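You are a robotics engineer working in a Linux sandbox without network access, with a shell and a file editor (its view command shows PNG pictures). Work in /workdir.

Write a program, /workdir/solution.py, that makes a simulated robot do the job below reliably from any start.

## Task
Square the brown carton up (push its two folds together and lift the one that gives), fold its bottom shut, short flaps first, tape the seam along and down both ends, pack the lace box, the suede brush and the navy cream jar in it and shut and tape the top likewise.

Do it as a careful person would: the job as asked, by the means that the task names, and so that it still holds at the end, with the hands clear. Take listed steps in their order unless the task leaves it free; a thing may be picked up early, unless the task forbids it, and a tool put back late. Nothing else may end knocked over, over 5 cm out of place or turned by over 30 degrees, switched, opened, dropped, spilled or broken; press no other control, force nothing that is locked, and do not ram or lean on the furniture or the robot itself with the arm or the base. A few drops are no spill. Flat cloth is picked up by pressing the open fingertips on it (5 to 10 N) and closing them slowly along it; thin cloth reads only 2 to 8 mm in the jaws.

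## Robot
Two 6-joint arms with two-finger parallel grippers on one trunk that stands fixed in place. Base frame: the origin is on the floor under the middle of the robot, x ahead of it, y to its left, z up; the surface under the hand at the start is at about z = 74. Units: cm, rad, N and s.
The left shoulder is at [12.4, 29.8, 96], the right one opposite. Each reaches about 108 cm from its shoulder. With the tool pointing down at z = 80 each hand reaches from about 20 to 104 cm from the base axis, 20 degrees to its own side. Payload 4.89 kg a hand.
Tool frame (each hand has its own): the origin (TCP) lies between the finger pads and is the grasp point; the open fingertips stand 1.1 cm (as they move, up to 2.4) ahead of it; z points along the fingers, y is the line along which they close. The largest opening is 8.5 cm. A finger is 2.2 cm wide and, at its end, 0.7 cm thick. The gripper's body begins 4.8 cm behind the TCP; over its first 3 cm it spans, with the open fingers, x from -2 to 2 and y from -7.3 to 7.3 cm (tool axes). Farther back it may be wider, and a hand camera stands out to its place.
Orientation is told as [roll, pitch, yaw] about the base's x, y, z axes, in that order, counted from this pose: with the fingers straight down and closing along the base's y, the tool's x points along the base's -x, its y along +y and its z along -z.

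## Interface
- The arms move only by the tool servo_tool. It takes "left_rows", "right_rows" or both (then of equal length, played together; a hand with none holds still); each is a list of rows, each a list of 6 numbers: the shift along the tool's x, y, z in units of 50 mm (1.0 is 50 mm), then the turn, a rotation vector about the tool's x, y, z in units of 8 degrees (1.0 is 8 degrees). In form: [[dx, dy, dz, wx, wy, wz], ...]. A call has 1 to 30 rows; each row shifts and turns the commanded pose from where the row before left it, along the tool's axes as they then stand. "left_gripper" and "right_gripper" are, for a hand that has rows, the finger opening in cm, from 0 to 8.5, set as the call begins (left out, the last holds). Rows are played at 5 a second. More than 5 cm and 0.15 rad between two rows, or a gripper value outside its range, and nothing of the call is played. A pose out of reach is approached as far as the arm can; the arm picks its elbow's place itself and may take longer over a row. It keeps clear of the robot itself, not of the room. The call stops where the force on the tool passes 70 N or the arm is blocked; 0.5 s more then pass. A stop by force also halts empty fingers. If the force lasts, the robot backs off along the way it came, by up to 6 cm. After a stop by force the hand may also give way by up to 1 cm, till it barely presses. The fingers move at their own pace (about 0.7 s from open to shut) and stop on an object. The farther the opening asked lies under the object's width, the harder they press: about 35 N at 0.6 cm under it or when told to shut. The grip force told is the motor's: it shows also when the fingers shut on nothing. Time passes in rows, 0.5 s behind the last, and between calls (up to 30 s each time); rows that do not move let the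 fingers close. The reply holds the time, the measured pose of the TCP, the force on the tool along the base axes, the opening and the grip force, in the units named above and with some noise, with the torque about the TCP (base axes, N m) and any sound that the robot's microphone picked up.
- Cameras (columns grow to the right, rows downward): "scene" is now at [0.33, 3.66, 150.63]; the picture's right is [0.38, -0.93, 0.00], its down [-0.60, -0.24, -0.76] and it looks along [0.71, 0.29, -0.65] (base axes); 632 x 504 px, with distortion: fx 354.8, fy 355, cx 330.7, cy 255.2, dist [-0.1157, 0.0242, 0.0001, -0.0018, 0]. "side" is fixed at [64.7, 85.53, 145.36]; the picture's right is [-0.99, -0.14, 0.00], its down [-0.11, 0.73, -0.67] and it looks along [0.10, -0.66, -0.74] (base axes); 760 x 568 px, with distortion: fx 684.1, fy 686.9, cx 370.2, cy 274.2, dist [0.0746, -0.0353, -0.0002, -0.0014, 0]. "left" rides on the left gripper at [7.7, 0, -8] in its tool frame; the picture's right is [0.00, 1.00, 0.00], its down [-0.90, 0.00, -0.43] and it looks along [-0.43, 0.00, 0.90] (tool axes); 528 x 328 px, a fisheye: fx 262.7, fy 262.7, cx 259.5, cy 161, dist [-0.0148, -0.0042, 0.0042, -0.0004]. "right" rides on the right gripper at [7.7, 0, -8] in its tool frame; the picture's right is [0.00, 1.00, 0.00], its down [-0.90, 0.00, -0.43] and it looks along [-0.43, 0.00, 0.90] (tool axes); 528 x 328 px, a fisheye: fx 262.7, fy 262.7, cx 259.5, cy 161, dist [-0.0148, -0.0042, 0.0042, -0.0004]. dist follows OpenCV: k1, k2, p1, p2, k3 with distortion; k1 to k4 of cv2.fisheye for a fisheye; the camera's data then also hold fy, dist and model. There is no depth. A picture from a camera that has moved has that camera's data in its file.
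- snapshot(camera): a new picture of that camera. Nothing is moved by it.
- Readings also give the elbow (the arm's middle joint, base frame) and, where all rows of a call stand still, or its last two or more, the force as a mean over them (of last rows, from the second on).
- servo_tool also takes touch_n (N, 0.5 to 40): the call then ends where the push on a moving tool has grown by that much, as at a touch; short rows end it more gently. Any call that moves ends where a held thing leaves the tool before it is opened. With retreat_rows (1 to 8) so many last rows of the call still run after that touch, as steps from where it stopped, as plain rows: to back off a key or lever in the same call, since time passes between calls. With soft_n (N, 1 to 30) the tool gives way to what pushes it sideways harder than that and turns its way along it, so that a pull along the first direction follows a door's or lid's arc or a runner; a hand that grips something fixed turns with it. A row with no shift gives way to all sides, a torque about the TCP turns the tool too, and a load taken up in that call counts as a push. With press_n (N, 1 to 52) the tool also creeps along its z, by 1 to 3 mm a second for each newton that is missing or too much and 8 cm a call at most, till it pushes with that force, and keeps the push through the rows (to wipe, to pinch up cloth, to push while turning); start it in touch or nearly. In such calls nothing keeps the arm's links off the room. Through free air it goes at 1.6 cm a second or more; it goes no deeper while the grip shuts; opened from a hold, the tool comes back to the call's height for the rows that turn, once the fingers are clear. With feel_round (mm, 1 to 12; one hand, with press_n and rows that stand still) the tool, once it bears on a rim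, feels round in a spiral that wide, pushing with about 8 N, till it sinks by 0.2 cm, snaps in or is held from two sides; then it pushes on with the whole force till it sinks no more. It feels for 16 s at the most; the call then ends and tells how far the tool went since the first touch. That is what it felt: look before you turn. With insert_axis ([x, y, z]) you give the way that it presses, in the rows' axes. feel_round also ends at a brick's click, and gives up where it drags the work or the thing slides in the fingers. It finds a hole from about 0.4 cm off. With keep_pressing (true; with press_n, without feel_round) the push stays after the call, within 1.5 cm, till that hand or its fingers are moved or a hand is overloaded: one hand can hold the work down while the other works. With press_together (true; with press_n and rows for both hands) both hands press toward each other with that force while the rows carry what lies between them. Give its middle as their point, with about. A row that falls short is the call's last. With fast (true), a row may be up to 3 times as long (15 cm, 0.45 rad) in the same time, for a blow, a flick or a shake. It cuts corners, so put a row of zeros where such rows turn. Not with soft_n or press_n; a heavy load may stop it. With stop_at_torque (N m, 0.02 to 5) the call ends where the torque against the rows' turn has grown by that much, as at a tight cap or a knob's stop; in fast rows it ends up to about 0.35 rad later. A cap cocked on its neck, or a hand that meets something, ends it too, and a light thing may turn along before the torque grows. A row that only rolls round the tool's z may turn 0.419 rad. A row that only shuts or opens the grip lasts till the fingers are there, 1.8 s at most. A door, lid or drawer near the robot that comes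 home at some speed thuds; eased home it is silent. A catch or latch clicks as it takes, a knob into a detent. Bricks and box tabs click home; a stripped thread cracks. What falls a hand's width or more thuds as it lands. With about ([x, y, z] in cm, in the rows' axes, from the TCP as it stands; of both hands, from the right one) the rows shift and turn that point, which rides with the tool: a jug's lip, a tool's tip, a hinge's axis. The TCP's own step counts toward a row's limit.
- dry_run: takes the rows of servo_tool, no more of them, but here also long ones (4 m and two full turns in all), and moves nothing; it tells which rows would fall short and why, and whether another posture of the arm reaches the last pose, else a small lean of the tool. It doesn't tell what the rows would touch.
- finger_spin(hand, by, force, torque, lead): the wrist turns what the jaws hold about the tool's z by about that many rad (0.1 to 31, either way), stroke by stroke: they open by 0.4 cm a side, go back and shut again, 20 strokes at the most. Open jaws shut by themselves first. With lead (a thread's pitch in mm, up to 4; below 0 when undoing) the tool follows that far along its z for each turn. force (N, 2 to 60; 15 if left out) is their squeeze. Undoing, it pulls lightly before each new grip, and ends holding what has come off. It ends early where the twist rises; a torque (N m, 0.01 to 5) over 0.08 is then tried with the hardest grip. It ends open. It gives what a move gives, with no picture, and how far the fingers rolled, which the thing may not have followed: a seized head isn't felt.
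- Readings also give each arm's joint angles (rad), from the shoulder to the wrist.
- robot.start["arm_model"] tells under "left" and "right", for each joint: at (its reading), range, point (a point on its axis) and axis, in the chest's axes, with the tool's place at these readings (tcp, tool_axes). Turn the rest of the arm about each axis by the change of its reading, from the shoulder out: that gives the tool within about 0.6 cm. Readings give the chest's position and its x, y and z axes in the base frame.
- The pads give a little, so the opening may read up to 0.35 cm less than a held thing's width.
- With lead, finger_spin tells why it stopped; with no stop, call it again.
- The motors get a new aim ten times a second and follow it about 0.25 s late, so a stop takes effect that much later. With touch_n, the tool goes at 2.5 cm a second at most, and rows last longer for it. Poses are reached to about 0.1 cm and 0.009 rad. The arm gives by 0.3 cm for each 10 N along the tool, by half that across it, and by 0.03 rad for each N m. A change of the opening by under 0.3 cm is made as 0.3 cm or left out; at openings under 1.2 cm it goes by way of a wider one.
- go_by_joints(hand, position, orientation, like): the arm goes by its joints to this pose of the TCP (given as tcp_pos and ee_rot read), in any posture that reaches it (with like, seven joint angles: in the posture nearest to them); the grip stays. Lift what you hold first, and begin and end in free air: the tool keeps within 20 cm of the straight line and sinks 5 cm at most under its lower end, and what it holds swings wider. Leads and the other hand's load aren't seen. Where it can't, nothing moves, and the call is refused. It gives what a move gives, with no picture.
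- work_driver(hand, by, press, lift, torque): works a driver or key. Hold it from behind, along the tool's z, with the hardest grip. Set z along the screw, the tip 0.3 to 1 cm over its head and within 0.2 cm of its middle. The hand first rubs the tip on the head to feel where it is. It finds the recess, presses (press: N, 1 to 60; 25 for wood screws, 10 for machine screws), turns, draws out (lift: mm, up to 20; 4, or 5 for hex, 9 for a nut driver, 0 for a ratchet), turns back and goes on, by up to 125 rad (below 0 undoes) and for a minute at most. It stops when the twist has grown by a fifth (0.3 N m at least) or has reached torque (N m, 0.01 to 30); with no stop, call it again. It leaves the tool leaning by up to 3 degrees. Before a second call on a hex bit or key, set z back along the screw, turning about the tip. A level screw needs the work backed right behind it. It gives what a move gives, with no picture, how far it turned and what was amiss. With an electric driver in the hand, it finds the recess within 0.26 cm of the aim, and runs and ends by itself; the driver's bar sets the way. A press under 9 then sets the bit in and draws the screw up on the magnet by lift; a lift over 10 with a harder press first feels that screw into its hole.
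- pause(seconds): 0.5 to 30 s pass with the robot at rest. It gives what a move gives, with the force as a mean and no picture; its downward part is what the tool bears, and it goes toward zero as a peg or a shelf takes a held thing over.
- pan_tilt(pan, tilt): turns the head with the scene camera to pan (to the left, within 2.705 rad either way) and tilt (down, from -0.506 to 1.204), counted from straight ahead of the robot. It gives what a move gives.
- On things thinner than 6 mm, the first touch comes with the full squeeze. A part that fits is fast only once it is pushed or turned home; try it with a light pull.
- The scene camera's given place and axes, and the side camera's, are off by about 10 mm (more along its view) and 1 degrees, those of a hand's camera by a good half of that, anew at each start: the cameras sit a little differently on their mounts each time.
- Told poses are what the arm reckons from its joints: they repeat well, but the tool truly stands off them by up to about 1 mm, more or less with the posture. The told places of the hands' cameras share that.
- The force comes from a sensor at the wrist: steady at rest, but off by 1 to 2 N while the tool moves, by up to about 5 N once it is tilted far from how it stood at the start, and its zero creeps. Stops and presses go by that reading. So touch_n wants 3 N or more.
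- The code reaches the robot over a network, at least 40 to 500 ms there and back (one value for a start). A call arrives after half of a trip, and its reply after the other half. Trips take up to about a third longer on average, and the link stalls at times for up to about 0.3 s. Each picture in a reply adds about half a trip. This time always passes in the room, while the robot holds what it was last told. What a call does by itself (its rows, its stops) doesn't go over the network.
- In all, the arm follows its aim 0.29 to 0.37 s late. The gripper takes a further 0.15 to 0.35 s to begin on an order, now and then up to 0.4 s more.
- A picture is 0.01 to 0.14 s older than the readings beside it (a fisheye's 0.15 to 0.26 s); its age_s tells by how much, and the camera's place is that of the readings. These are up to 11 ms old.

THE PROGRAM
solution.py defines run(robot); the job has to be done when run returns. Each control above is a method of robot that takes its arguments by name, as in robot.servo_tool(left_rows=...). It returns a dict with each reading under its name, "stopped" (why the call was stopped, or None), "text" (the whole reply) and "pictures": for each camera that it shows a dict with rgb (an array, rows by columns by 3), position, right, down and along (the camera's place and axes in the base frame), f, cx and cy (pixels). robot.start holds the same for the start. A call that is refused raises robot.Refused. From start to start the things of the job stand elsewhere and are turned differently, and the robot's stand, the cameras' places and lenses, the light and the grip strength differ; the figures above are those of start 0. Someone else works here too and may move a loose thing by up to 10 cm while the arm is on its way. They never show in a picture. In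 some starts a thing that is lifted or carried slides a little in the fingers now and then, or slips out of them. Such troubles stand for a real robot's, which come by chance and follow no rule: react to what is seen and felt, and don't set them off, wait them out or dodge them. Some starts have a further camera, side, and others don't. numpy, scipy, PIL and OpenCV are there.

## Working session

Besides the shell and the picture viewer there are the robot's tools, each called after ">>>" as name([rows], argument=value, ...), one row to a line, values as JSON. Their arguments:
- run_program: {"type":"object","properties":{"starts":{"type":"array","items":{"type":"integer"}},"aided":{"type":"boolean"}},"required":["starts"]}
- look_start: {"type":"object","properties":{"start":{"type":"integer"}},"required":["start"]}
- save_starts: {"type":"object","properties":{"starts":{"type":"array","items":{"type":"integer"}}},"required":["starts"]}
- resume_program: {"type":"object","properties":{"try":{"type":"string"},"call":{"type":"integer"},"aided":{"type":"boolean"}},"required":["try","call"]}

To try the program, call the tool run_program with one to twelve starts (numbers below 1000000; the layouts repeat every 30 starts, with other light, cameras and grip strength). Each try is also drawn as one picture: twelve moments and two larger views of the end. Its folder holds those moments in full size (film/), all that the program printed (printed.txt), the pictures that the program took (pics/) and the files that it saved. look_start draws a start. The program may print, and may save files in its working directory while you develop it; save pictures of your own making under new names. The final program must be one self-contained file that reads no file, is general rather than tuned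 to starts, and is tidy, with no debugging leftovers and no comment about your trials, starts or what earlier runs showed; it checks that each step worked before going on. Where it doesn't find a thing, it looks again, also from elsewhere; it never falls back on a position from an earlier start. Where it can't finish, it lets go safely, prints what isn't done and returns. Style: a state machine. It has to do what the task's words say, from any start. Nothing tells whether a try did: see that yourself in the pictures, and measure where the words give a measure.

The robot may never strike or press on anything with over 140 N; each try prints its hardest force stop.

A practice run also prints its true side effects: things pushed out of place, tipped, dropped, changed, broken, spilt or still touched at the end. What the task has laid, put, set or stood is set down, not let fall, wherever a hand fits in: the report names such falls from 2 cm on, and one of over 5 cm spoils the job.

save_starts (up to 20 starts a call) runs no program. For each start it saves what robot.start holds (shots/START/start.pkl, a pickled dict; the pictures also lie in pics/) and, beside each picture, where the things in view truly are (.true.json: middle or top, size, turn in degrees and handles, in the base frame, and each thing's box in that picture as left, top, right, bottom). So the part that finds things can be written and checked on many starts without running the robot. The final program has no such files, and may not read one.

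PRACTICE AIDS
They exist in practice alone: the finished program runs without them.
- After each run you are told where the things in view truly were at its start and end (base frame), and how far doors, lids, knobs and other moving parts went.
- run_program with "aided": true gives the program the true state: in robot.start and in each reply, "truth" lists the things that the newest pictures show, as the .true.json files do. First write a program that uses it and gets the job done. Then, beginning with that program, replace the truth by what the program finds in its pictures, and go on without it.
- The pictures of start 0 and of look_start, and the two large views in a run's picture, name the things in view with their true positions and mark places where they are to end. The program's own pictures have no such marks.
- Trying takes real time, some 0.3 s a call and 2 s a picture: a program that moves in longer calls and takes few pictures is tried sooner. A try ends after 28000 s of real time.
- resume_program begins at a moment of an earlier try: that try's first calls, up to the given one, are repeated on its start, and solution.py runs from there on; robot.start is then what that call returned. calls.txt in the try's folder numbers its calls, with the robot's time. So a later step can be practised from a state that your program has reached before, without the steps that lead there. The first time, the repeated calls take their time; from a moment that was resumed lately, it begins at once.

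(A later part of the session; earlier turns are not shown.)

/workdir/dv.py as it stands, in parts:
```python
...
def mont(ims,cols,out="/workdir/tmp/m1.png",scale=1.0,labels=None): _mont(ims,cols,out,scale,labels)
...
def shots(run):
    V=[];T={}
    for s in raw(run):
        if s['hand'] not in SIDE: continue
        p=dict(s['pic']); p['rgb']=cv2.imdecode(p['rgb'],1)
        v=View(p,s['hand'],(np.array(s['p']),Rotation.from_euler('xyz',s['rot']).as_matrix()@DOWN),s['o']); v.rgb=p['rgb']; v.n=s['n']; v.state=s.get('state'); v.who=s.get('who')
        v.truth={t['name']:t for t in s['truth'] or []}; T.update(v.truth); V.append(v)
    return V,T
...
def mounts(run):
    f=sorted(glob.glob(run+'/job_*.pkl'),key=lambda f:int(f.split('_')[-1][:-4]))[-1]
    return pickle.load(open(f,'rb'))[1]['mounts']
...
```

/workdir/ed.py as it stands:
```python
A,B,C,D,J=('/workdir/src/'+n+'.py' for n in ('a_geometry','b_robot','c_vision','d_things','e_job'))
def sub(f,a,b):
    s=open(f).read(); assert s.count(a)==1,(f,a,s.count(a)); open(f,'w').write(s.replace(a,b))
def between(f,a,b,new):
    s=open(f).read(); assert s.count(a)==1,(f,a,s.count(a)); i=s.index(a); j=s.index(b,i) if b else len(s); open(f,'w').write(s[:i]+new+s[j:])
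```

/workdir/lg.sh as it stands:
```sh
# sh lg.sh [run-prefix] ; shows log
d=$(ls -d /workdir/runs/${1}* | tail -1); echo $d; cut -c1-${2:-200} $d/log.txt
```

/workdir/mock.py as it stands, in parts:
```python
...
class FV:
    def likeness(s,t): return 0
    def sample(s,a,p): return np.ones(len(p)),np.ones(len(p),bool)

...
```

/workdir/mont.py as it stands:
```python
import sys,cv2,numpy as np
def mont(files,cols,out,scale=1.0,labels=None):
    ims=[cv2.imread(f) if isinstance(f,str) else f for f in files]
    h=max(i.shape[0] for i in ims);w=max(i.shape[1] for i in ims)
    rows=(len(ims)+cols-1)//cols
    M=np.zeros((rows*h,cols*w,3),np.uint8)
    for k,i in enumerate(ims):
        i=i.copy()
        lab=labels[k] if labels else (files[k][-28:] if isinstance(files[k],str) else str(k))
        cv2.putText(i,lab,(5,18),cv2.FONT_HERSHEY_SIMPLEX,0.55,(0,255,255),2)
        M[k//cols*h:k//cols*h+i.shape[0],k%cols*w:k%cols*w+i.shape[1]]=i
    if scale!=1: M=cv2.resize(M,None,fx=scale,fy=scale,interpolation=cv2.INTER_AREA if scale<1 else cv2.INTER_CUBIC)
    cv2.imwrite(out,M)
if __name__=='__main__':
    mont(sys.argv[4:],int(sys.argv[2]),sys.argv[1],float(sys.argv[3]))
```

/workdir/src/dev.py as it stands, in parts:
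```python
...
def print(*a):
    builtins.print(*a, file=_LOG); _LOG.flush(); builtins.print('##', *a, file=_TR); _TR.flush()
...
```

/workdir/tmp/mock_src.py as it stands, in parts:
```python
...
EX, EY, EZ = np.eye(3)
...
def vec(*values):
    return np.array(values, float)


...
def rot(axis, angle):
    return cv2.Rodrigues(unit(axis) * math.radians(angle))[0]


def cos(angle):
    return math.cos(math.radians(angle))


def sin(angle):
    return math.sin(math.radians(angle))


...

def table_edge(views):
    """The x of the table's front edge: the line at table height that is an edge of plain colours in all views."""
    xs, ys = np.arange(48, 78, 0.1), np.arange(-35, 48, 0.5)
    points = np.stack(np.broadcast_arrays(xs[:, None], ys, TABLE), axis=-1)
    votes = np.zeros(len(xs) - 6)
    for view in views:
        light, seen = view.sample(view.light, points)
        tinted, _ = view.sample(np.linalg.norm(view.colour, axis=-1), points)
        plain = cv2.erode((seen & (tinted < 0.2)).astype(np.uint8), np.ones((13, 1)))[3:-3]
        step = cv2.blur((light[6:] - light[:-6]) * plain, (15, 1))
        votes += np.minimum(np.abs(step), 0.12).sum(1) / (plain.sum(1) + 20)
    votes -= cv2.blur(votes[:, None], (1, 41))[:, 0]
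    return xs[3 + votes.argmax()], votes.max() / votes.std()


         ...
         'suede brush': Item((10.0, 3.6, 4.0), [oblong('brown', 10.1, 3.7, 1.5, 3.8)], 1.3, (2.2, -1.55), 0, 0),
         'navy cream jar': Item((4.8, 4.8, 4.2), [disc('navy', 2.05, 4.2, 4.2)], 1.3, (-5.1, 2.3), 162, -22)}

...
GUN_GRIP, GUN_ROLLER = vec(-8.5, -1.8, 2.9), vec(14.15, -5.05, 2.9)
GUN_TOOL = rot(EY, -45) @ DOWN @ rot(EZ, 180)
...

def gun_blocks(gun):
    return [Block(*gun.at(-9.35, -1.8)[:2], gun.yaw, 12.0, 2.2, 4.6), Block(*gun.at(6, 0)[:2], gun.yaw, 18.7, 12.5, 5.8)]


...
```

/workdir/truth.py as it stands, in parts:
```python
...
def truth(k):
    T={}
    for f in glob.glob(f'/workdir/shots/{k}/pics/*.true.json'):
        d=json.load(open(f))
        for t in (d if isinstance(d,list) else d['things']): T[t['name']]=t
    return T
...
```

```bash
cd /workdir; for s in 1 4 5 6; do sh lg.sh 033_start$s 110 | sed 's/navy cream //; s/suede //; s/tape //' ; done
```

```text
/workdir/runs/033_start1
18 t48 gun
    lifted gun z82.9 rel (5.78,-1.93,6.19) yaw 10.0 tilt 2 o2.20
    high gun z116.6 rel (5.61,-1.64,6.17) yaw -88.0 tilt 91 o2.20
    high2 gun z116.6 rel (5.61,-1.58,6.11) yaw -88.0 tilt 91 o2.20
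38 t105 jar
    lifted jar z82.8 rel (0.01,0.14,1.30) yaw -90.0 tilt 0 o4.80
    high jar z96.8 rel (0.08,0.17,1.35) yaw -90.0 tilt 0 o4.80
    high2 jar z82.9 rel (0.06,0.18,1.36) yaw -94.0 tilt 0 o4.75
54 t140 brush
    lifted brush z82.9 rel (0.09,0.21,1.54) yaw -24.0 tilt 0 o3.60
    high brush z97.1 rel (0.18,0.17,1.57) yaw -24.0 tilt 0 o3.60
    high2 brush z83.0 rel (0.08,0.25,1.63) yaw -24.0 tilt 0 o3.60
70 t174 gun
    lifted gun z82.9 rel (5.91,-2.00,6.02) yaw 10.0 tilt 0 o2.20
    high gun z116.5 rel (5.87,-1.63,5.82) yaw -90.0 tilt 91 o2.20
    high2 gun z116.6 rel (5.96,-1.63,5.87) yaw -90.0 tilt 90 o2.20
91 t234 jar
    lifted jar z82.9 rel (0.03,0.19,1.34) yaw -94.0 tilt 0 o4.75
    high jar z96.9 rel (0.05,0.13,1.34) yaw -94.0 tilt 0 o4.75
    high2 jar z83.0 rel (-0.01,0.14,1.37) yaw -94.0 tilt 0 o4.75
107 t269 brush
    lifted brush z83.0 rel (0.04,0.18,1.54) yaw -24.0 tilt 0 o3.60
    high brush z97.1 rel (0.00,0.15,1.61) yaw -24.0 tilt 0 o3.60
    high2 brush z83.1 rel (0.05,0.16,1.59) yaw -24.0 tilt 0 o3.60
123 t302 gun
    lifted gun z82.9 rel (5.89,-1.95,6.08) yaw 9.0 tilt 1 o2.20
    high gun z116.5 rel (5.80,-1.63,6.04) yaw -89.0 tilt 90 o2.20
    high2 gun z116.5 rel (5.79,-1.65,6.04) yaw -89.0 tilt 90 o2.20
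144 t362 jar
   TROUBLE the jar has slipped out of the fingers 151 (72.2,1.4,82.9)
151 t381 brush
    lifted brush z83.0 rel (-0.03,0.18,1.60) yaw -24.0 tilt 0 o3.60
    high brush z97.1 rel (0.10,0.21,1.59) yaw -24.0 tilt 0 o3.60
    high2 brush z83.1 rel (0.06,0.21,1.57) yaw -24.0 tilt 0 o3.60
/workdir/runs/033_start4
22 t56 gun
    lifted gun z82.8 rel (5.95,-1.78,6.04) yaw 11.0 tilt 0 o2.20
    high gun z116.6 rel (5.32,-1.72,6.33) yaw -86.0 tilt 92 o2.20
    high2 gun z116.5 rel (5.37,-1.61,6.39) yaw -85.0 tilt 92 o2.20
42 t105 jar
    lifted jar z82.9 rel (0.23,0.05,1.29) yaw 156.0 tilt 0 o4.76
    high jar z96.8 rel (0.25,0.01,1.20) yaw 156.0 tilt 0 o4.76
    high2 jar z82.9 rel (0.11,0.01,1.28) yaw 156.0 tilt 0 o4.76
58 t139 brush
    lifted brush z83.0 rel (0.07,0.06,1.53) yaw -9.0 tilt 0 o3.56
    high brush z97.1 rel (0.09,0.01,1.48) yaw -9.0 tilt 0 o3.56
    high2 brush z83.0 rel (0.05,0.09,1.52) yaw -9.0 tilt 0 o3.56
74 t171 gun
    lifted gun z82.9 rel (5.91,-1.74,6.01) yaw 11.0 tilt 0 o2.20
    high gun z116.5 rel (5.94,-1.73,6.01) yaw -90.0 tilt 90 o2.20
    high2 gun z116.5 rel (6.06,-1.68,5.97) yaw -91.0 tilt 90 o2.20
95 t226 jar
    lifted jar z82.8 rel (0.11,0.06,1.21) yaw 157.0 tilt 0 o4.76
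    high jar z96.9 rel (0.11,-0.01,1.23) yaw 157.0 tilt 0 o4.76
    high2 jar z82.9 rel (0.10,0.02,1.26) yaw 157.0 tilt 0 o4.76
111 t260 brush
    lifted brush z83.0 rel (0.06,0.02,1.54) yaw -9.0 tilt 0 o3.56
    high brush z97.2 rel (0.10,-0.02,1.57) yaw -9.0 tilt 0 o3.56
    high2 brush z83.1 rel (0.03,0.04,2.10) yaw -9.0 tilt 0 o3.60
127 t291 gun
    lifted gun z82.9 rel (5.93,-1.76,6.01) yaw 10.0 tilt 0 o2.20
    high gun z116.5 rel (5.94,-1.68,5.95) yaw -90.0 tilt 90 o2.20
    high2 gun z116.6 rel (5.93,-1.66,5.95) yaw -90.0 tilt 90 o2.20
148 t346 jar
    lifted jar z82.9 rel (0.17,0.04,1.28) yaw 157.0 tilt 0 o4.76
    high jar z96.9 rel (0.21,0.05,1.22) yaw 157.0 tilt 0 o4.76
    high2 jar z82.8 rel (0.25,0.05,1.65) yaw 158.0 tilt 0 o4.76
164 t381 brush
    lifted brush z83.0 rel (-0.01,0.09,1.51) yaw -9.0 tilt 0 o3.56
    high brush z97.0 rel (0.02,-0.02,1.46) yaw -9.0 tilt 0 o3.56
    high2 brush z83.0 rel (-0.03,0.01,1.54) yaw -9.0 tilt 0 o3.56
/workdir/runs/033_start5
18 t46 gun
    lifted gun z82.9 rel (5.90,-1.76,6.03) yaw 13.0 tilt 0 o2.19
    high gun z116.5 rel (5.25,-1.66,6.52) yaw -85.0 tilt 92 o2.24
    high2 gun z116.5 rel (5.24,-1.61,6.49) yaw -85.0 tilt 92 o2.24
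   TROUBLE the gun meets something on its way down 36 (80.8,55.8,79.3)
   TROUBLE2 the gun meets something on its way down
38 t100 jar
    lifted jar z82.9 rel (0.19,-0.01,1.29) yaw -125.0 tilt 0 o4.76
   TROUBLE the jar has slipped out of the fingers 48 (70.0,5.2,97.0)
48 t125 brush
    lifted brush z83.1 rel (0.07,0.03,1.56) yaw 18.0 tilt 0 o3.60
    high brush z97.0 rel (0.06,0.04,1.55) yaw 18.0 tilt 0 o3.60
    high2 brush z83.1 rel (0.02,0.05,1.81) yaw 18.0 tilt 0 o3.60
64 t159 gun
   TROUBLE the left hand cannot reach [79. 55. 85.] 66 (84.9,63.6,102.0)
66 t163 jar
   TROUBLE the jar is not found 80 (76.2,62.4,100.1)
80 t185 brush
    lifted brush z83.0 rel (0.02,0.00,1.49) yaw 18.0 tilt 0 o3.60
    high brush z97.0 rel (0.01,0.07,1.51) yaw 18.0 tilt 0 o3.60
    high2 brush z83.0 rel (0.03,0.00,1.46) yaw 18.0 tilt 0 o3.60
96 t216 gun
   TROUBLE the left hand cannot reach [79. 55. 85.] 98 (84.7,62.5,101.9)
98 t220 jar
   TROUBLE the jar is not found 112 (76.2,62.3,100.1)
112 t243 brush
    lifted brush z83.1 rel (0.05,0.00,1.56) yaw 18.0 tilt 0 o3.60
    high brush z97.2 rel (0.09,0.05,2.05) yaw 18.0 tilt 0 o3.60
    high2 brush z83.1 rel (0.08,0.06,1.98) yaw 18.0 tilt 0 o3.60
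/workdir/runs/033_start6
18 t48 gun
    lifted gun z82.8 rel (6.07,-1.70,6.06) yaw 10.0 tilt 0 o2.20
    high gun z116.6 rel (6.12,-1.76,6.15) yaw -90.0 tilt 90 o2.20
    high2 gun z116.5 rel (6.08,-1.67,6.24) yaw -90.0 tilt 90 o2.20
36 t101 jar
    lifted jar z82.9 rel (0.13,0.02,1.32) yaw -19.0 tilt 0 o4.75
    high jar z96.9 rel (0.14,0.04,1.31) yaw -19.0 tilt 0 o4.75
    high2 jar z83.0 rel (0.11,0.02,1.35) yaw -20.0 tilt 0 o4.75
52 t136 brush
    lifted brush z83.1 rel (-0.19,-0.01,1.58) yaw 34.0 tilt 0 o3.55
    high brush z97.0 rel (-0.22,0.03,1.54) yaw 34.0 tilt 0 o3.55
    high2 brush z83.1 rel (-0.11,-0.00,1.53) yaw 34.0 tilt 0 o3.55
68 t168 gun
    lifted gun z82.9 rel (6.15,-1.73,6.23) yaw 10.0 tilt 0 o2.20
    high gun z116.6 rel (6.15,-1.69,6.21) yaw -89.0 tilt 90 o2.20
    high2 gun z116.6 rel (6.13,-1.71,6.13) yaw -90.0 tilt 90 o2.20
86 t220 jar
    lifted jar z83.0 rel (-0.01,0.03,1.38) yaw -20.0 tilt 0 o4.75
    high jar z96.8 rel (0.04,-0.03,1.45) yaw -20.0 tilt 0 o4.75
    high2 jar z83.0 rel (0.03,-0.05,1.40) yaw -20.0 tilt 0 o4.75
102 t255 brush
    lifted brush z83.1 rel (-0.24,-0.01,1.57) yaw 35.0 tilt 0 o3.60
    high brush z97.1 rel (-0.20,0.02,1.57) yaw 35.0 tilt 0 o3.60
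    high2 brush z83.1 rel (-0.21,0.02,1.61) yaw 35.0 tilt 0 o3.60
118 t287 gun
    lifted gun z82.9 rel (6.12,-1.69,6.33) yaw 10.0 tilt 0 o2.20
    high gun z116.5 rel (6.07,-1.74,6.30) yaw -89.0 tilt 90 o2.20
    high2 gun z116.5 rel (6.14,-1.74,6.34) yaw -90.0 tilt 90 o2.20
136 t337 jar
    lifted jar z82.8 rel (-0.04,0.02,1.23) yaw -20.0 tilt 2 o4.80
    high jar z96.9 rel (-0.02,-0.00,1.22) yaw -20.0 tilt 2 o4.80
    high2 jar z82.9 rel (-0.00,0.04,1.19) yaw -20.0 tilt 2 o4.80
152 t372 brush
    lifted brush z83.0 rel (-0.24,0.06,1.52) yaw 35.0 tilt 0 o3.60
    high brush z96.9 rel (-0.26,-0.01,1.58) yaw 35.0 tilt 0 o3.60
    high2 brush z83.1 rel (-0.25,0.07,1.69) yaw 35.0 tilt 0 o3.60
```

```bash
cd /workdir
cat > tmp/v1.py <<'E'
exec(open('/workdir/dv.py').read())
M=mounts('/workdir/runs/029_start1')
V={v.n:v for v in shots('/workdir/runs/033_start5')[0]}; print([(n,v.who.split('>')[-1]) for n,v in V.items()][:30])
sel=[25,27,31,34,66,68,70,72,74]
sel=[min(V,key=lambda k:abs(k-n)) for n in sel]
mont([np.ascontiguousarray(V[k].rgb[...,::-1]) for k in sel],3,labels=[str(k) for k in sel])
for k in sel: print(k,V[k].truth.get('navy cream jar'),V[k].truth.get('red tape gun'))
E
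python3 tmp/v1.py | cut -c1-420
```

```text
[(3, 'picture:330'), (5, 'picture:330'), (8, 'picture:330'), (11, 'picture:330'), (13, 'picture:330'), (15, 'picture:330'), (18, 'picture:330'), (20, 'picture:330'), (22, 'picture:330'), (25, 'picture:330'), (27, 'picture:330'), (30, 'picture:330'), (33, 'picture:330'), (40, 'picture:330'), (43, 'picture:330'), (47, 'picture:330'), (50, 'picture:330'), (52, 'picture:330'), (56, 'picture:330'), (58, 'picture:330'), (6
25 {'name': 'navy cream jar', 'centre': [72.8, -0.7, 76.1], 'size': [4.8, 4.8, 4.2], 'yaw': -126.0, 'tilt': 0, 'foot_top_z': [74.0, 78.2]} {'name': 'red tape gun', 'centre': [88.6, 59.4, 76.9], 'size': [30.7, 12.5, 5.8], 'yaw': 13.0, 'tilt': 0, 'foot_top_z': [74.0, 79.8], 'handles': [[79.9, 55.7, 76.9]]}
27 {'name': 'navy cream jar', 'centre': [72.8, -0.7, 76.1], 'size': [4.8, 4.8, 4.2], 'yaw': -126.0, 'tilt': 0, 'foot_top_z': [74.0, 78.2]} {'name': 'red tape gun', 'centre': [88.6, 59.4, 82.8], 'size': [30.7, 12.5, 5.8], 'yaw': 13.0, 'tilt': 0, 'foot_top_z': [79.9, 85.8], 'handles': [[79.9, 55.7, 82.9]]}
30 {'name': 'navy cream jar', 'centre': [72.8, -0.7, 76.1], 'size': [4.8, 4.8, 4.2], 'yaw': -126.0, 'tilt': 0, 'foot_top_z': [74.0, 78.2]} {'name': 'red tape gun', 'centre': [82.1, 48.5, 113.1], 'size': [30.7, 12.5, 5.8], 'yaw': -85.0, 'tilt': 92, 'foot_top_z': [99.0, 127.2], 'handles': [[81.4, 57.1, 117.1]]}
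33 {'name': 'navy cream jar', 'centre': [72.8, -0.7, 76.1], 'size': [4.8, 4.8, 4.2], 'yaw': -126.0, 'tilt': 0, 'foot_top_z': [74.0, 78.2]} {'name': 'red tape gun', 'centre': [82.1, 48.7, 113.1], 'size': [30.7, 12.5, 5.8], 'yaw': -85.0, 'tilt': 92, 'foot_top_z': [99.0, 127.1], 'handles': [[81.4, 57.3, 117.0]]}
66 {'name': 'navy cream jar', 'centre': [69.2, 2.5, 76.4], 'size': [4.8, 4.8, 4.2], 'yaw': 164.0, 'tilt': 90, 'foot_top_z': [73.1, 79.7]} {'name': 'red tape gun', 'centre': [88.4, 58.7, 76.9], 'size': [30.7, 12.5, 5.8], 'yaw': 16.0, 'tilt': 0, 'foot_top_z': [74.0, 79.8], 'handles': [[79.9, 54.5, 76.9]]}
68 {'name': 'navy cream jar', 'centre': [69.2, 2.5, 76.4], 'size': [4.8, 4.8, 4.2], 'yaw': 164.0, 'tilt': 90, 'foot_top_z': [73.1, 79.7]} None
70 {'name': 'navy cream jar', 'centre': [69.2, 2.5, 76.4], 'size': [4.8, 4.8, 4.2], 'yaw': 164.0, 'tilt': 90, 'foot_top_z': [73.1, 79.7]} None
72 {'name': 'navy cream jar', 'centre': [69.2, 2.5, 76.4], 'size': [4.8, 4.8, 4.2], 'yaw': 164.0, 'tilt': 90, 'foot_top_z': [73.1, 79.7]} None
74 {'name': 'navy cream jar', 'centre': [69.2, 2.5, 76.4], 'size': [4.8, 4.8, 4.2], 'yaw': 164.0, 'tilt': 90, 'foot_top_z': [73.1, 79.7]} None
```

View /workdir/tmp/m1.png

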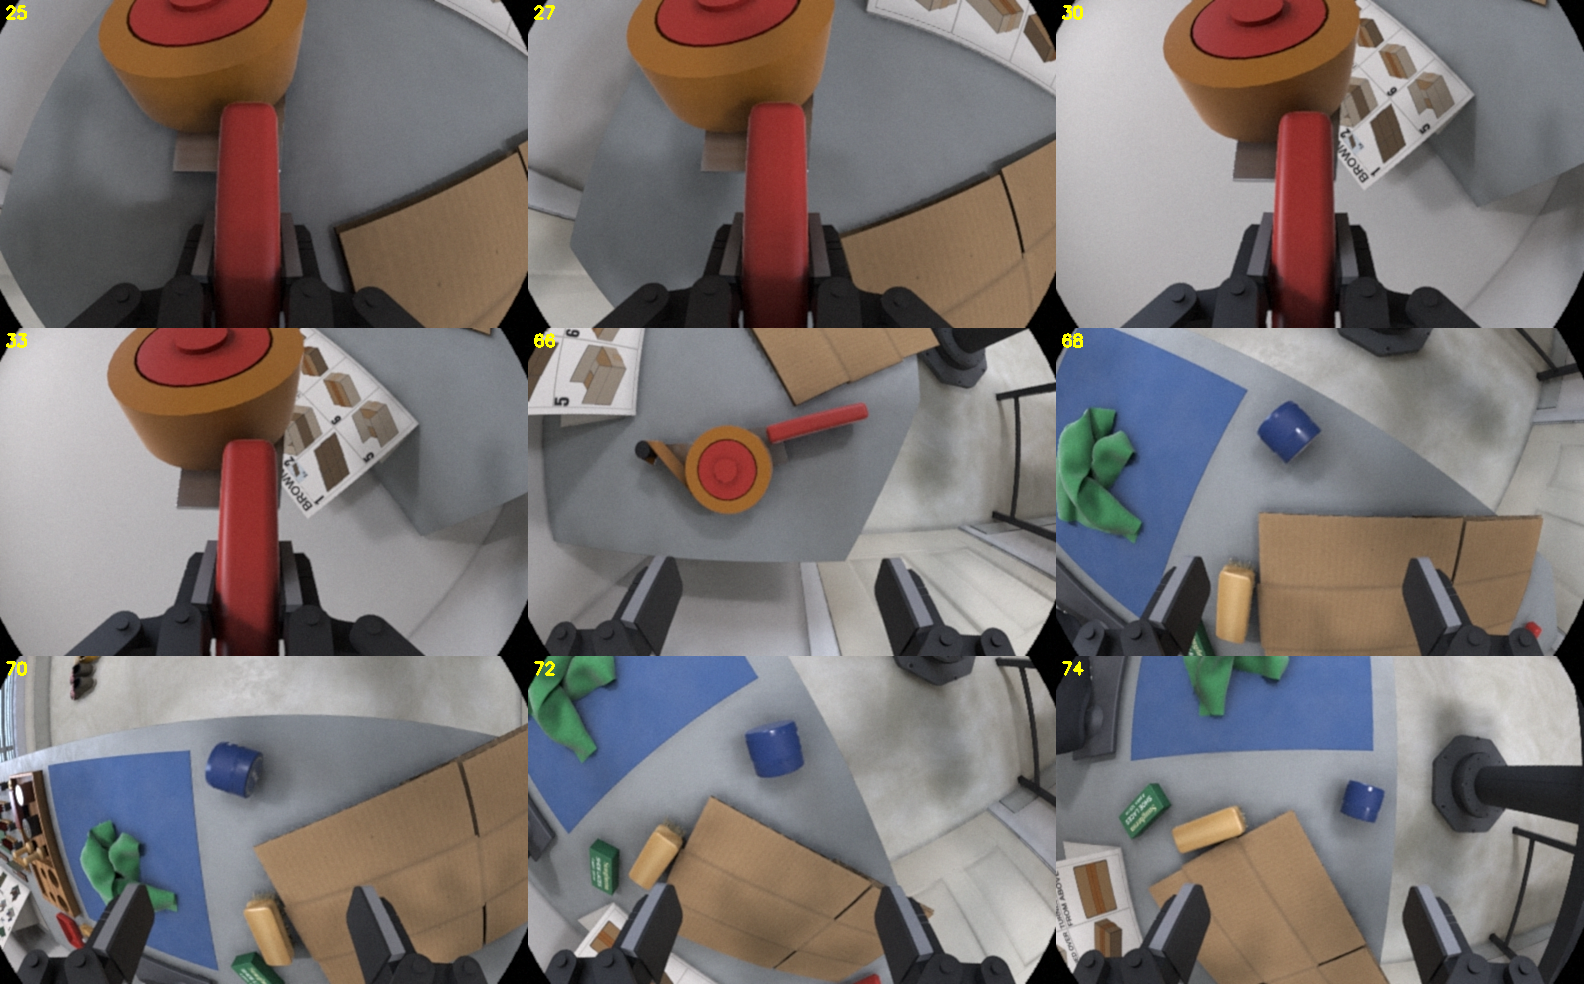

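```bash
cd /workdir && python3 - <<'E'
from ed import *
s=open(C).read()
s=s.replace('''def table_edge(views):''','''def slide(before, now, tint, points):
    """How a held thing has turned and shifted in the jaws between two views, from points on it in the tool's axes."""
    def motion(values):
        return vec(values[0], 0, values[1]), rot(EY, values[2])

    values = np.zeros(3)
    for blur in (12, 5, 1.5):
        first, second = (cv2.GaussianBlur(view.likeness(tint), (0, 0), blur) for view in (before, now))
        wanted, seen = before.sample(first, before.tool[0] + points @ before.tool[1].T)

        def misses(values):
            shift, turn = motion(values)
            like, also = now.sample(second, now.tool[0] + (points @ turn.T + shift) @ now.tool[1].T)
            return np.r_[((like - wanted) * also)[seen], values * (0.3, 0.3, 0.01)]

        values = least_squares(lambda v: misses(v - 10), values + 10, diff_step=2e-3, loss='soft_l1', f_scale=0.2).x - 10
    return motion(values)


def table_edge(views):''')
open(C,'w').write(s)
sub(D,"""

def gun_blocks""","""GUN_MARKS = np.array([(x, y, 4.4) for x in np.arange(-8.5, -2.2, 0.15) for y in np.arange(-3.3, -0.2, 0.15)]
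                     + [(3.8 + r * cos(a), 1 + r * sin(a), 5.3) for r in np.arange(2.4, 4.7, 0.15) for a in range(60, 301, 4)])


def gun_blocks""")
E
cat > tmp/v3.py <<'E'
exec(open('/workdir/dv.py').read())
for run in ('033_start1','033_start4','033_start5','033_start6'):
    V=shots('/workdir/runs/'+run)[0]; ref=None
    def grel(v):
        t=v.truth['red tape gun']; return [(np.array(q)-v.tool[0])@v.tool[1] for q in (t['centre'],t['handles'][0])]
    for v in V:
        if v.hand!='left': continue
        o=v.who
        if 'grasp_gun' in o.split('>')[0] and v.tool[0][2]<78: ref=v; continue
        if ref is None or 'rel' not in o or 'red tape gun' not in v.truth or np.linalg.norm(grel(v)[1])>2: continue
        t0=time.time(); sh,R=slide(ref,v,'red',(GUN_MARKS-GUN_GRIP)@GUN_TOOL); dt=time.time()-t0
        a,b=grel(ref),grel(v); ang=lambda g:math.degrees(math.atan2((g[0]-g[1])[0],(g[0]-g[1])[2]))
        print(run,v.n,'shift',sh,'turn %.1f'%Rotation.from_matrix(R).as_rotvec(degrees=True)[1],'true turn %.1f'%(ang(b)-ang(a)),'centre err',R@a[0]+sh-b[0],'%.2fs'%dt)
E
python3 tmp/v3.py
```

```text
033_start1 27 shift [0.03 0.   0.02] turn -1.1 true turn -1.2 centre err [-0.05  0.03 -0.04] 0.06s
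033_start1 30 shift [ 0.09  0.   -0.07] turn -2.1 true turn -1.6 centre err [ 0.09 -0.27 -0.02] 0.07s
033_start1 33 shift [-0.01  0.    0.37] turn -0.8 true turn -1.8 centre err [ 0.13 -0.32  0.35] 0.06s
033_start1 80 shift [0.   0.   0.09] turn 0.2 true turn -0.4 centre err [0.08 0.05 0.06] 0.06s
033_start1 83 shift [0.1  0.   0.05] turn -0.1 true turn 0.3 centre err [ 0.19 -0.32  0.24] 0.05s
033_start1 86 shift [0.06 0.   0.25] turn 0.4 true turn 0.9 centre err [ 0.11 -0.32  0.34] 0.06s
033_start1 133 shift [-0.04  0.    0.15] turn 0.3 true turn -0.5 centre err [0.04 0.03 0.12] 0.06s
033_start1 136 shift [0.07 0.   0.04] turn -1.3 true turn -0.3 centre err [ 0.07 -0.29  0.23] 0.05s
033_start1 139 shift [0.04 0.   0.28] turn -0.4 true turn -0.7 centre err [ 0.14 -0.28  0.37] 0.06s
033_start4 31 shift [-0.01  0.    0.07] turn 0.2 true turn 0.1 centre err [-0.02  0.02  0.03] 0.06s
033_start4 34 shift [-0.4   0.    0.44] turn -2.0 true turn -3.1 centre err [-0.02 -0.04  0.34] 0.11s
033_start4 37 shift [-0.49  0.    0.76] turn -1.0 true turn -2.7 centre err [-0.05 -0.16  0.49] 0.11s
033_start4 84 shift [-0.    0.    0.03] turn 0.3 true turn -0.1 centre err [ 0.1  -0.    0.01] 0.07s
033_start4 87 shift [-0.11  0.    0.08] turn 0.3 true turn 0.0 centre err [-0.04 -0.01  0.06] 0.07s
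033_start4 90 shift [0.   0.   0.04] turn 0.1 true turn 0.5 centre err [-0.07 -0.06  0.07] 0.06s
033_start4 137 shift [-0.07  0.    0.08] turn 0.4 true turn 0.1 centre err [ 0.02 -0.05  0.03] 0.06s
033_start4 140 shift [-0.13  0.    0.08] turn 0.3 true turn 0.0 centre err [-0.05 -0.12  0.1 ] 0.09s
033_start4 143 shift [-0.11  0.    0.08] turn 0.2 true turn 0.2 centre err [-0.03 -0.14  0.11] 0.05s
033_start5 27 shift [0.   0.   0.01] turn -0.0 true turn -0.4 centre err [ 0.01  0.01 -0.03] 0.06s
033_start5 30 shift [-0.24  0.    0.08] turn -5.2 true turn -4.2 centre err [-0.14 -0.08  0.06] 0.05s
033_start5 33 shift [-0.2   0.    0.15] turn -5.6 true turn -4.4 centre err [-0.14 -0.13  0.2 ] 0.20s
033_start6 27 shift [-0.01  0.    0.14] turn 0.2 true turn 0.1 centre err [0.06 0.01 0.2 ] 0.07s
033_start6 29 shift [ 0.34  0.   -0.53] turn -2.7 true turn -0.1 centre err [ 0.04  0.06 -0.25] 0.07s
033_start6 32 shift [ 0.53  0.   -0.41] turn -4.1 true turn -0.3 centre err [ 0.09 -0.03 -0.08] 0.07s
033_start6 77 shift [-0.03  0.    0.02] turn 0.1 true turn -0.4 centre err [-0.02  0.03 -0.04] 0.07s
033_start6 79 shift [ 0.37  0.   -0.4 ] turn -2.6 true turn -0.2 centre err [ 0.08 -0.01 -0.16] 0.09s
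033_start6 82 shift [ 0.38  0.   -0.38] turn -2.5 true turn 0.5 centre err [ 0.12  0.01 -0.06] 0.09s
033_start6 127 shift [0.04 0.   0.07] turn -0.3 true turn -0.2 centre err [ 0.02 -0.06  0.07] 0.06s
033_start6 129 shift [ 0.43  0.   -0.38] turn -2.7 true turn -0.2 centre err [ 0.18 -0.01 -0.11] 0.11s
033_start6 132 shift [ 0.56  0.   -0.44] turn -3.9 true turn -0.5 centre err [ 0.12 -0.01 -0.1 ] 0.16s
```

```bash
cd /workdir && cat > tmp/v1.py <<'E'
exec(open('/workdir/dv.py').read())
V={v.n:v for v in shots('/workdir/runs/033_start6')[0]}; W={v.n:v for v in shots('/workdir/runs/033_start4')[0]}
vs=[V[25],V[32],W[29],W[37]]
def g(v):
    c=v.colour[...,0]; c=cv2.GaussianBlur(c,(0,0),1.0); m=np.hypot(cv2.Sobel(c,-1,1,0),cv2.Sobel(c,-1,0,1)); return cv2.cvtColor(np.clip(m*400,0,255).astype(np.uint8),cv2.COLOR_GRAY2BGR)
mont([im[:240,60:400] for f in (lambda v:np.ascontiguousarray(v.rgb[...,::-1]),lambda v:like(v,'red'),g) for im in map(f,vs)],4)
E
python3 tmp/v1.py | cut -c1-420
```

```text
(no output)
```

View /workdir/tmp/m1.png

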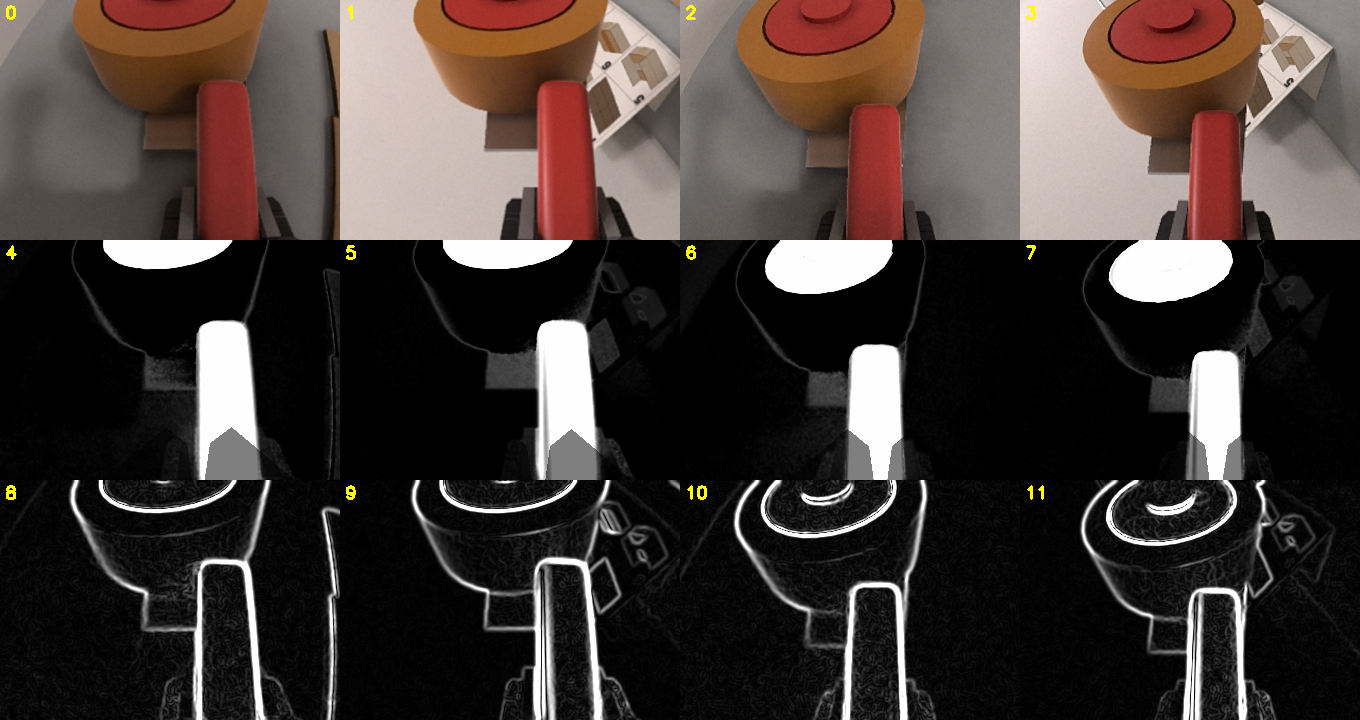

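```bash
cd /workdir && python3 - <<'E'
from ed import *
sub(D,"for x in np.arange(-8.5, -2.2, 0.15) for y in np.arange(-3.3, -0.2, 0.15)]","for x in np.arange(-4.8, -1.8, 0.06) for y in np.arange(-2.2, -1.35, 0.1)]")
sub(C,"values * (0.3, 0.3, 0.01)]","values * (1.5, 1.5, 0.02)]")
E
sed -i "s/'centre err',R@a\[0\]+sh-b\[0\]/'centre err',R@a[0]+sh-b[0],'roller',(R@((GUN_ROLLER-GUN_GRIP)@GUN_TOOL)+sh)@GUN_TOOL.T-(GUN_ROLLER-GUN_GRIP),'yaw',v.truth['red tape gun']['yaw']/" tmp/v3.py; python3 tmp/v3.py
```

```text
033_start1 27 shift [ 0.05  0.   -0.03] turn -1.4 true turn -1.2 centre err [-0.05  0.03 -0.07] roller [ 0.    0.   -0.48] yaw 10.0 0.06s
033_start1 30 shift [0.04 0.   0.03] turn -1.6 true turn -1.6 centre err [ 0.1  -0.27  0.03] roller [ 0.04  0.   -0.61] yaw -88.0 0.06s
033_start1 33 shift [0.01 0.   0.27] turn -1.2 true turn -1.8 centre err [ 0.11 -0.32  0.29] roller [ 0.2   0.   -0.65] yaw -88.0 0.05s
033_start1 80 shift [0.02 0.   0.04] turn -0.1 true turn -0.4 centre err [0.07 0.05 0.03] roller [ 0.04  0.   -0.04] yaw 10.0 0.05s
033_start1 83 shift [0.08 0.   0.11] turn 0.2 true turn 0.3 centre err [ 0.2  -0.32  0.27] roller [0.13 0.   0.07] yaw -90.0 0.04s
033_start1 86 shift [0.05 0.   0.25] turn 0.4 true turn 0.9 centre err [ 0.11 -0.32  0.34] roller [0.21 0.   0.03] yaw -90.0 0.07s
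033_start1 133 shift [0.01 0.   0.02] turn -0.3 true turn -0.5 centre err [0.02 0.03 0.06] roller [ 0.03  0.   -0.13] yaw 9.0 0.05s
033_start1 136 shift [0.05 0.   0.09] turn -1.0 true turn -0.3 centre err [ 0.07 -0.29  0.25] roller [ 0.1   0.   -0.43] yaw -89.0 0.05s
033_start1 139 shift [0.04 0.   0.3 ] turn -0.3 true turn -0.7 centre err [ 0.14 -0.28  0.38] roller [ 0.24  0.   -0.3 ] yaw -89.0 0.05s
033_start4 31 shift [0.01 0.   0.02] turn -0.0 true turn 0.1 centre err [-0.03  0.02  0.  ] roller [ 0.02  0.   -0.02] yaw 11.0 0.05s
033_start4 34 shift [-0.34  0.    0.31] turn -2.7 true turn -3.1 centre err [-0.03 -0.04  0.28] roller [-0.04  0.   -1.52] yaw -86.0 0.07s
033_start4 37 shift [-0.44  0.    0.63] turn -1.5 true turn -2.7 centre err [-0.06 -0.16  0.42] roller [ 0.13  0.   -1.36] yaw -85.0 0.06s
033_start4 84 shift [ 0.04  0.   -0.05] turn -0.1 true turn -0.1 centre err [ 0.09 -0.   -0.03] roller [-0.01  0.    0.02] yaw 11.0 0.04s
033_start4 87 shift [-0.   0.  -0.1] turn -0.8 true turn 0.0 centre err [-0.05 -0.01 -0.01] roller [-0.08  0.   -0.24] yaw -90.0 0.04s
033_start4 90 shift [0.02 0.   0.04] turn 0.0 true turn 0.5 centre err [-0.06 -0.06  0.09] roller [ 0.04  0.   -0.  ] yaw -91.0 0.04s
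033_start4 137 shift [-0.04  0.    0.01] turn 0.0 true turn 0.1 centre err [ 0.01 -0.05 -0.  ] roller [-0.03  0.   -0.03] yaw 10.0 0.04s
033_start4 140 shift [-0.03  0.   -0.07] turn -0.7 true turn 0.0 centre err [-0.06 -0.12  0.05] roller [-0.07  0.   -0.24] yaw -90.0 0.04s
033_start4 143 shift [-0.06  0.    0.04] turn -0.2 true turn 0.2 centre err [-0.02 -0.14  0.11] roller [-0.01  0.   -0.17] yaw -90.0 0.05s
033_start5 27 shift [0. 0. 0.] turn -0.0 true turn -0.4 centre err [ 0.01  0.01 -0.04] roller [ 0.  0. -0.] yaw 13.0 0.05s
033_start5 30 shift [-0.14  0.   -0.11] turn -6.2 true turn -4.2 centre err [-0.16 -0.08 -0.04] roller [-0.31  0.   -2.46] yaw -85.0 0.06s
033_start5 33 shift [-0.14  0.    0.03] turn -6.2 true turn -4.4 centre err [-0.15 -0.13  0.14] roller [-0.21  0.   -2.58] yaw -85.0 0.06s
033_start6 27 shift [-0.09  0.    0.22] turn 1.0 true turn 0.1 centre err [0.06 0.01 0.2 ] roller [0.09 0.   0.18] yaw 10.0 0.06s
033_start6 29 shift [ 0.42  0.   -0.63] turn -3.4 true turn -0.1 centre err [ 0.04  0.06 -0.27] roller [-0.19  0.   -0.6 ] yaw -90.0 0.05s
033_start6 32 shift [ 0.29  0.   -0.11] turn -1.8 true turn -0.3 centre err [ 0.12 -0.03 -0.  ] roller [ 0.12  0.   -0.43] yaw -90.0 0.05s
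033_start6 77 shift [-0.05  0.    0.03] turn 0.3 true turn -0.4 centre err [-0.02  0.03 -0.04] roller [-0.01  0.    0.06] yaw 10.0 0.05s
033_start6 79 shift [ 0.3  0.  -0.3] turn -1.8 true turn -0.2 centre err [ 0.09 -0.01 -0.13] roller [-0.01  0.   -0.29] yaw -89.0 0.05s
033_start6 82 shift [ 0.31  0.   -0.28] turn -1.8 true turn 0.5 centre err [ 0.13  0.01 -0.03] roller [ 0.01  0.   -0.28] yaw -90.0 0.05s
033_start6 127 shift [-0.    0.    0.12] turn 0.1 true turn -0.2 centre err [ 0.02 -0.06  0.06] roller [ 0.09  0.   -0.04] yaw 10.0 0.05s
033_start6 129 shift [ 0.49  0.   -0.43] turn -3.4 true turn -0.2 centre err [ 0.17 -0.01 -0.1 ] roller [ 0.    0.   -0.67] yaw -89.0 0.05s
033_start6 132 shift [ 0.39  0.   -0.21] turn -2.2 true turn -0.5 centre err [ 0.14 -0.01 -0.05] roller [ 0.11  0.   -0.43] yaw -90.0 0.05s
```

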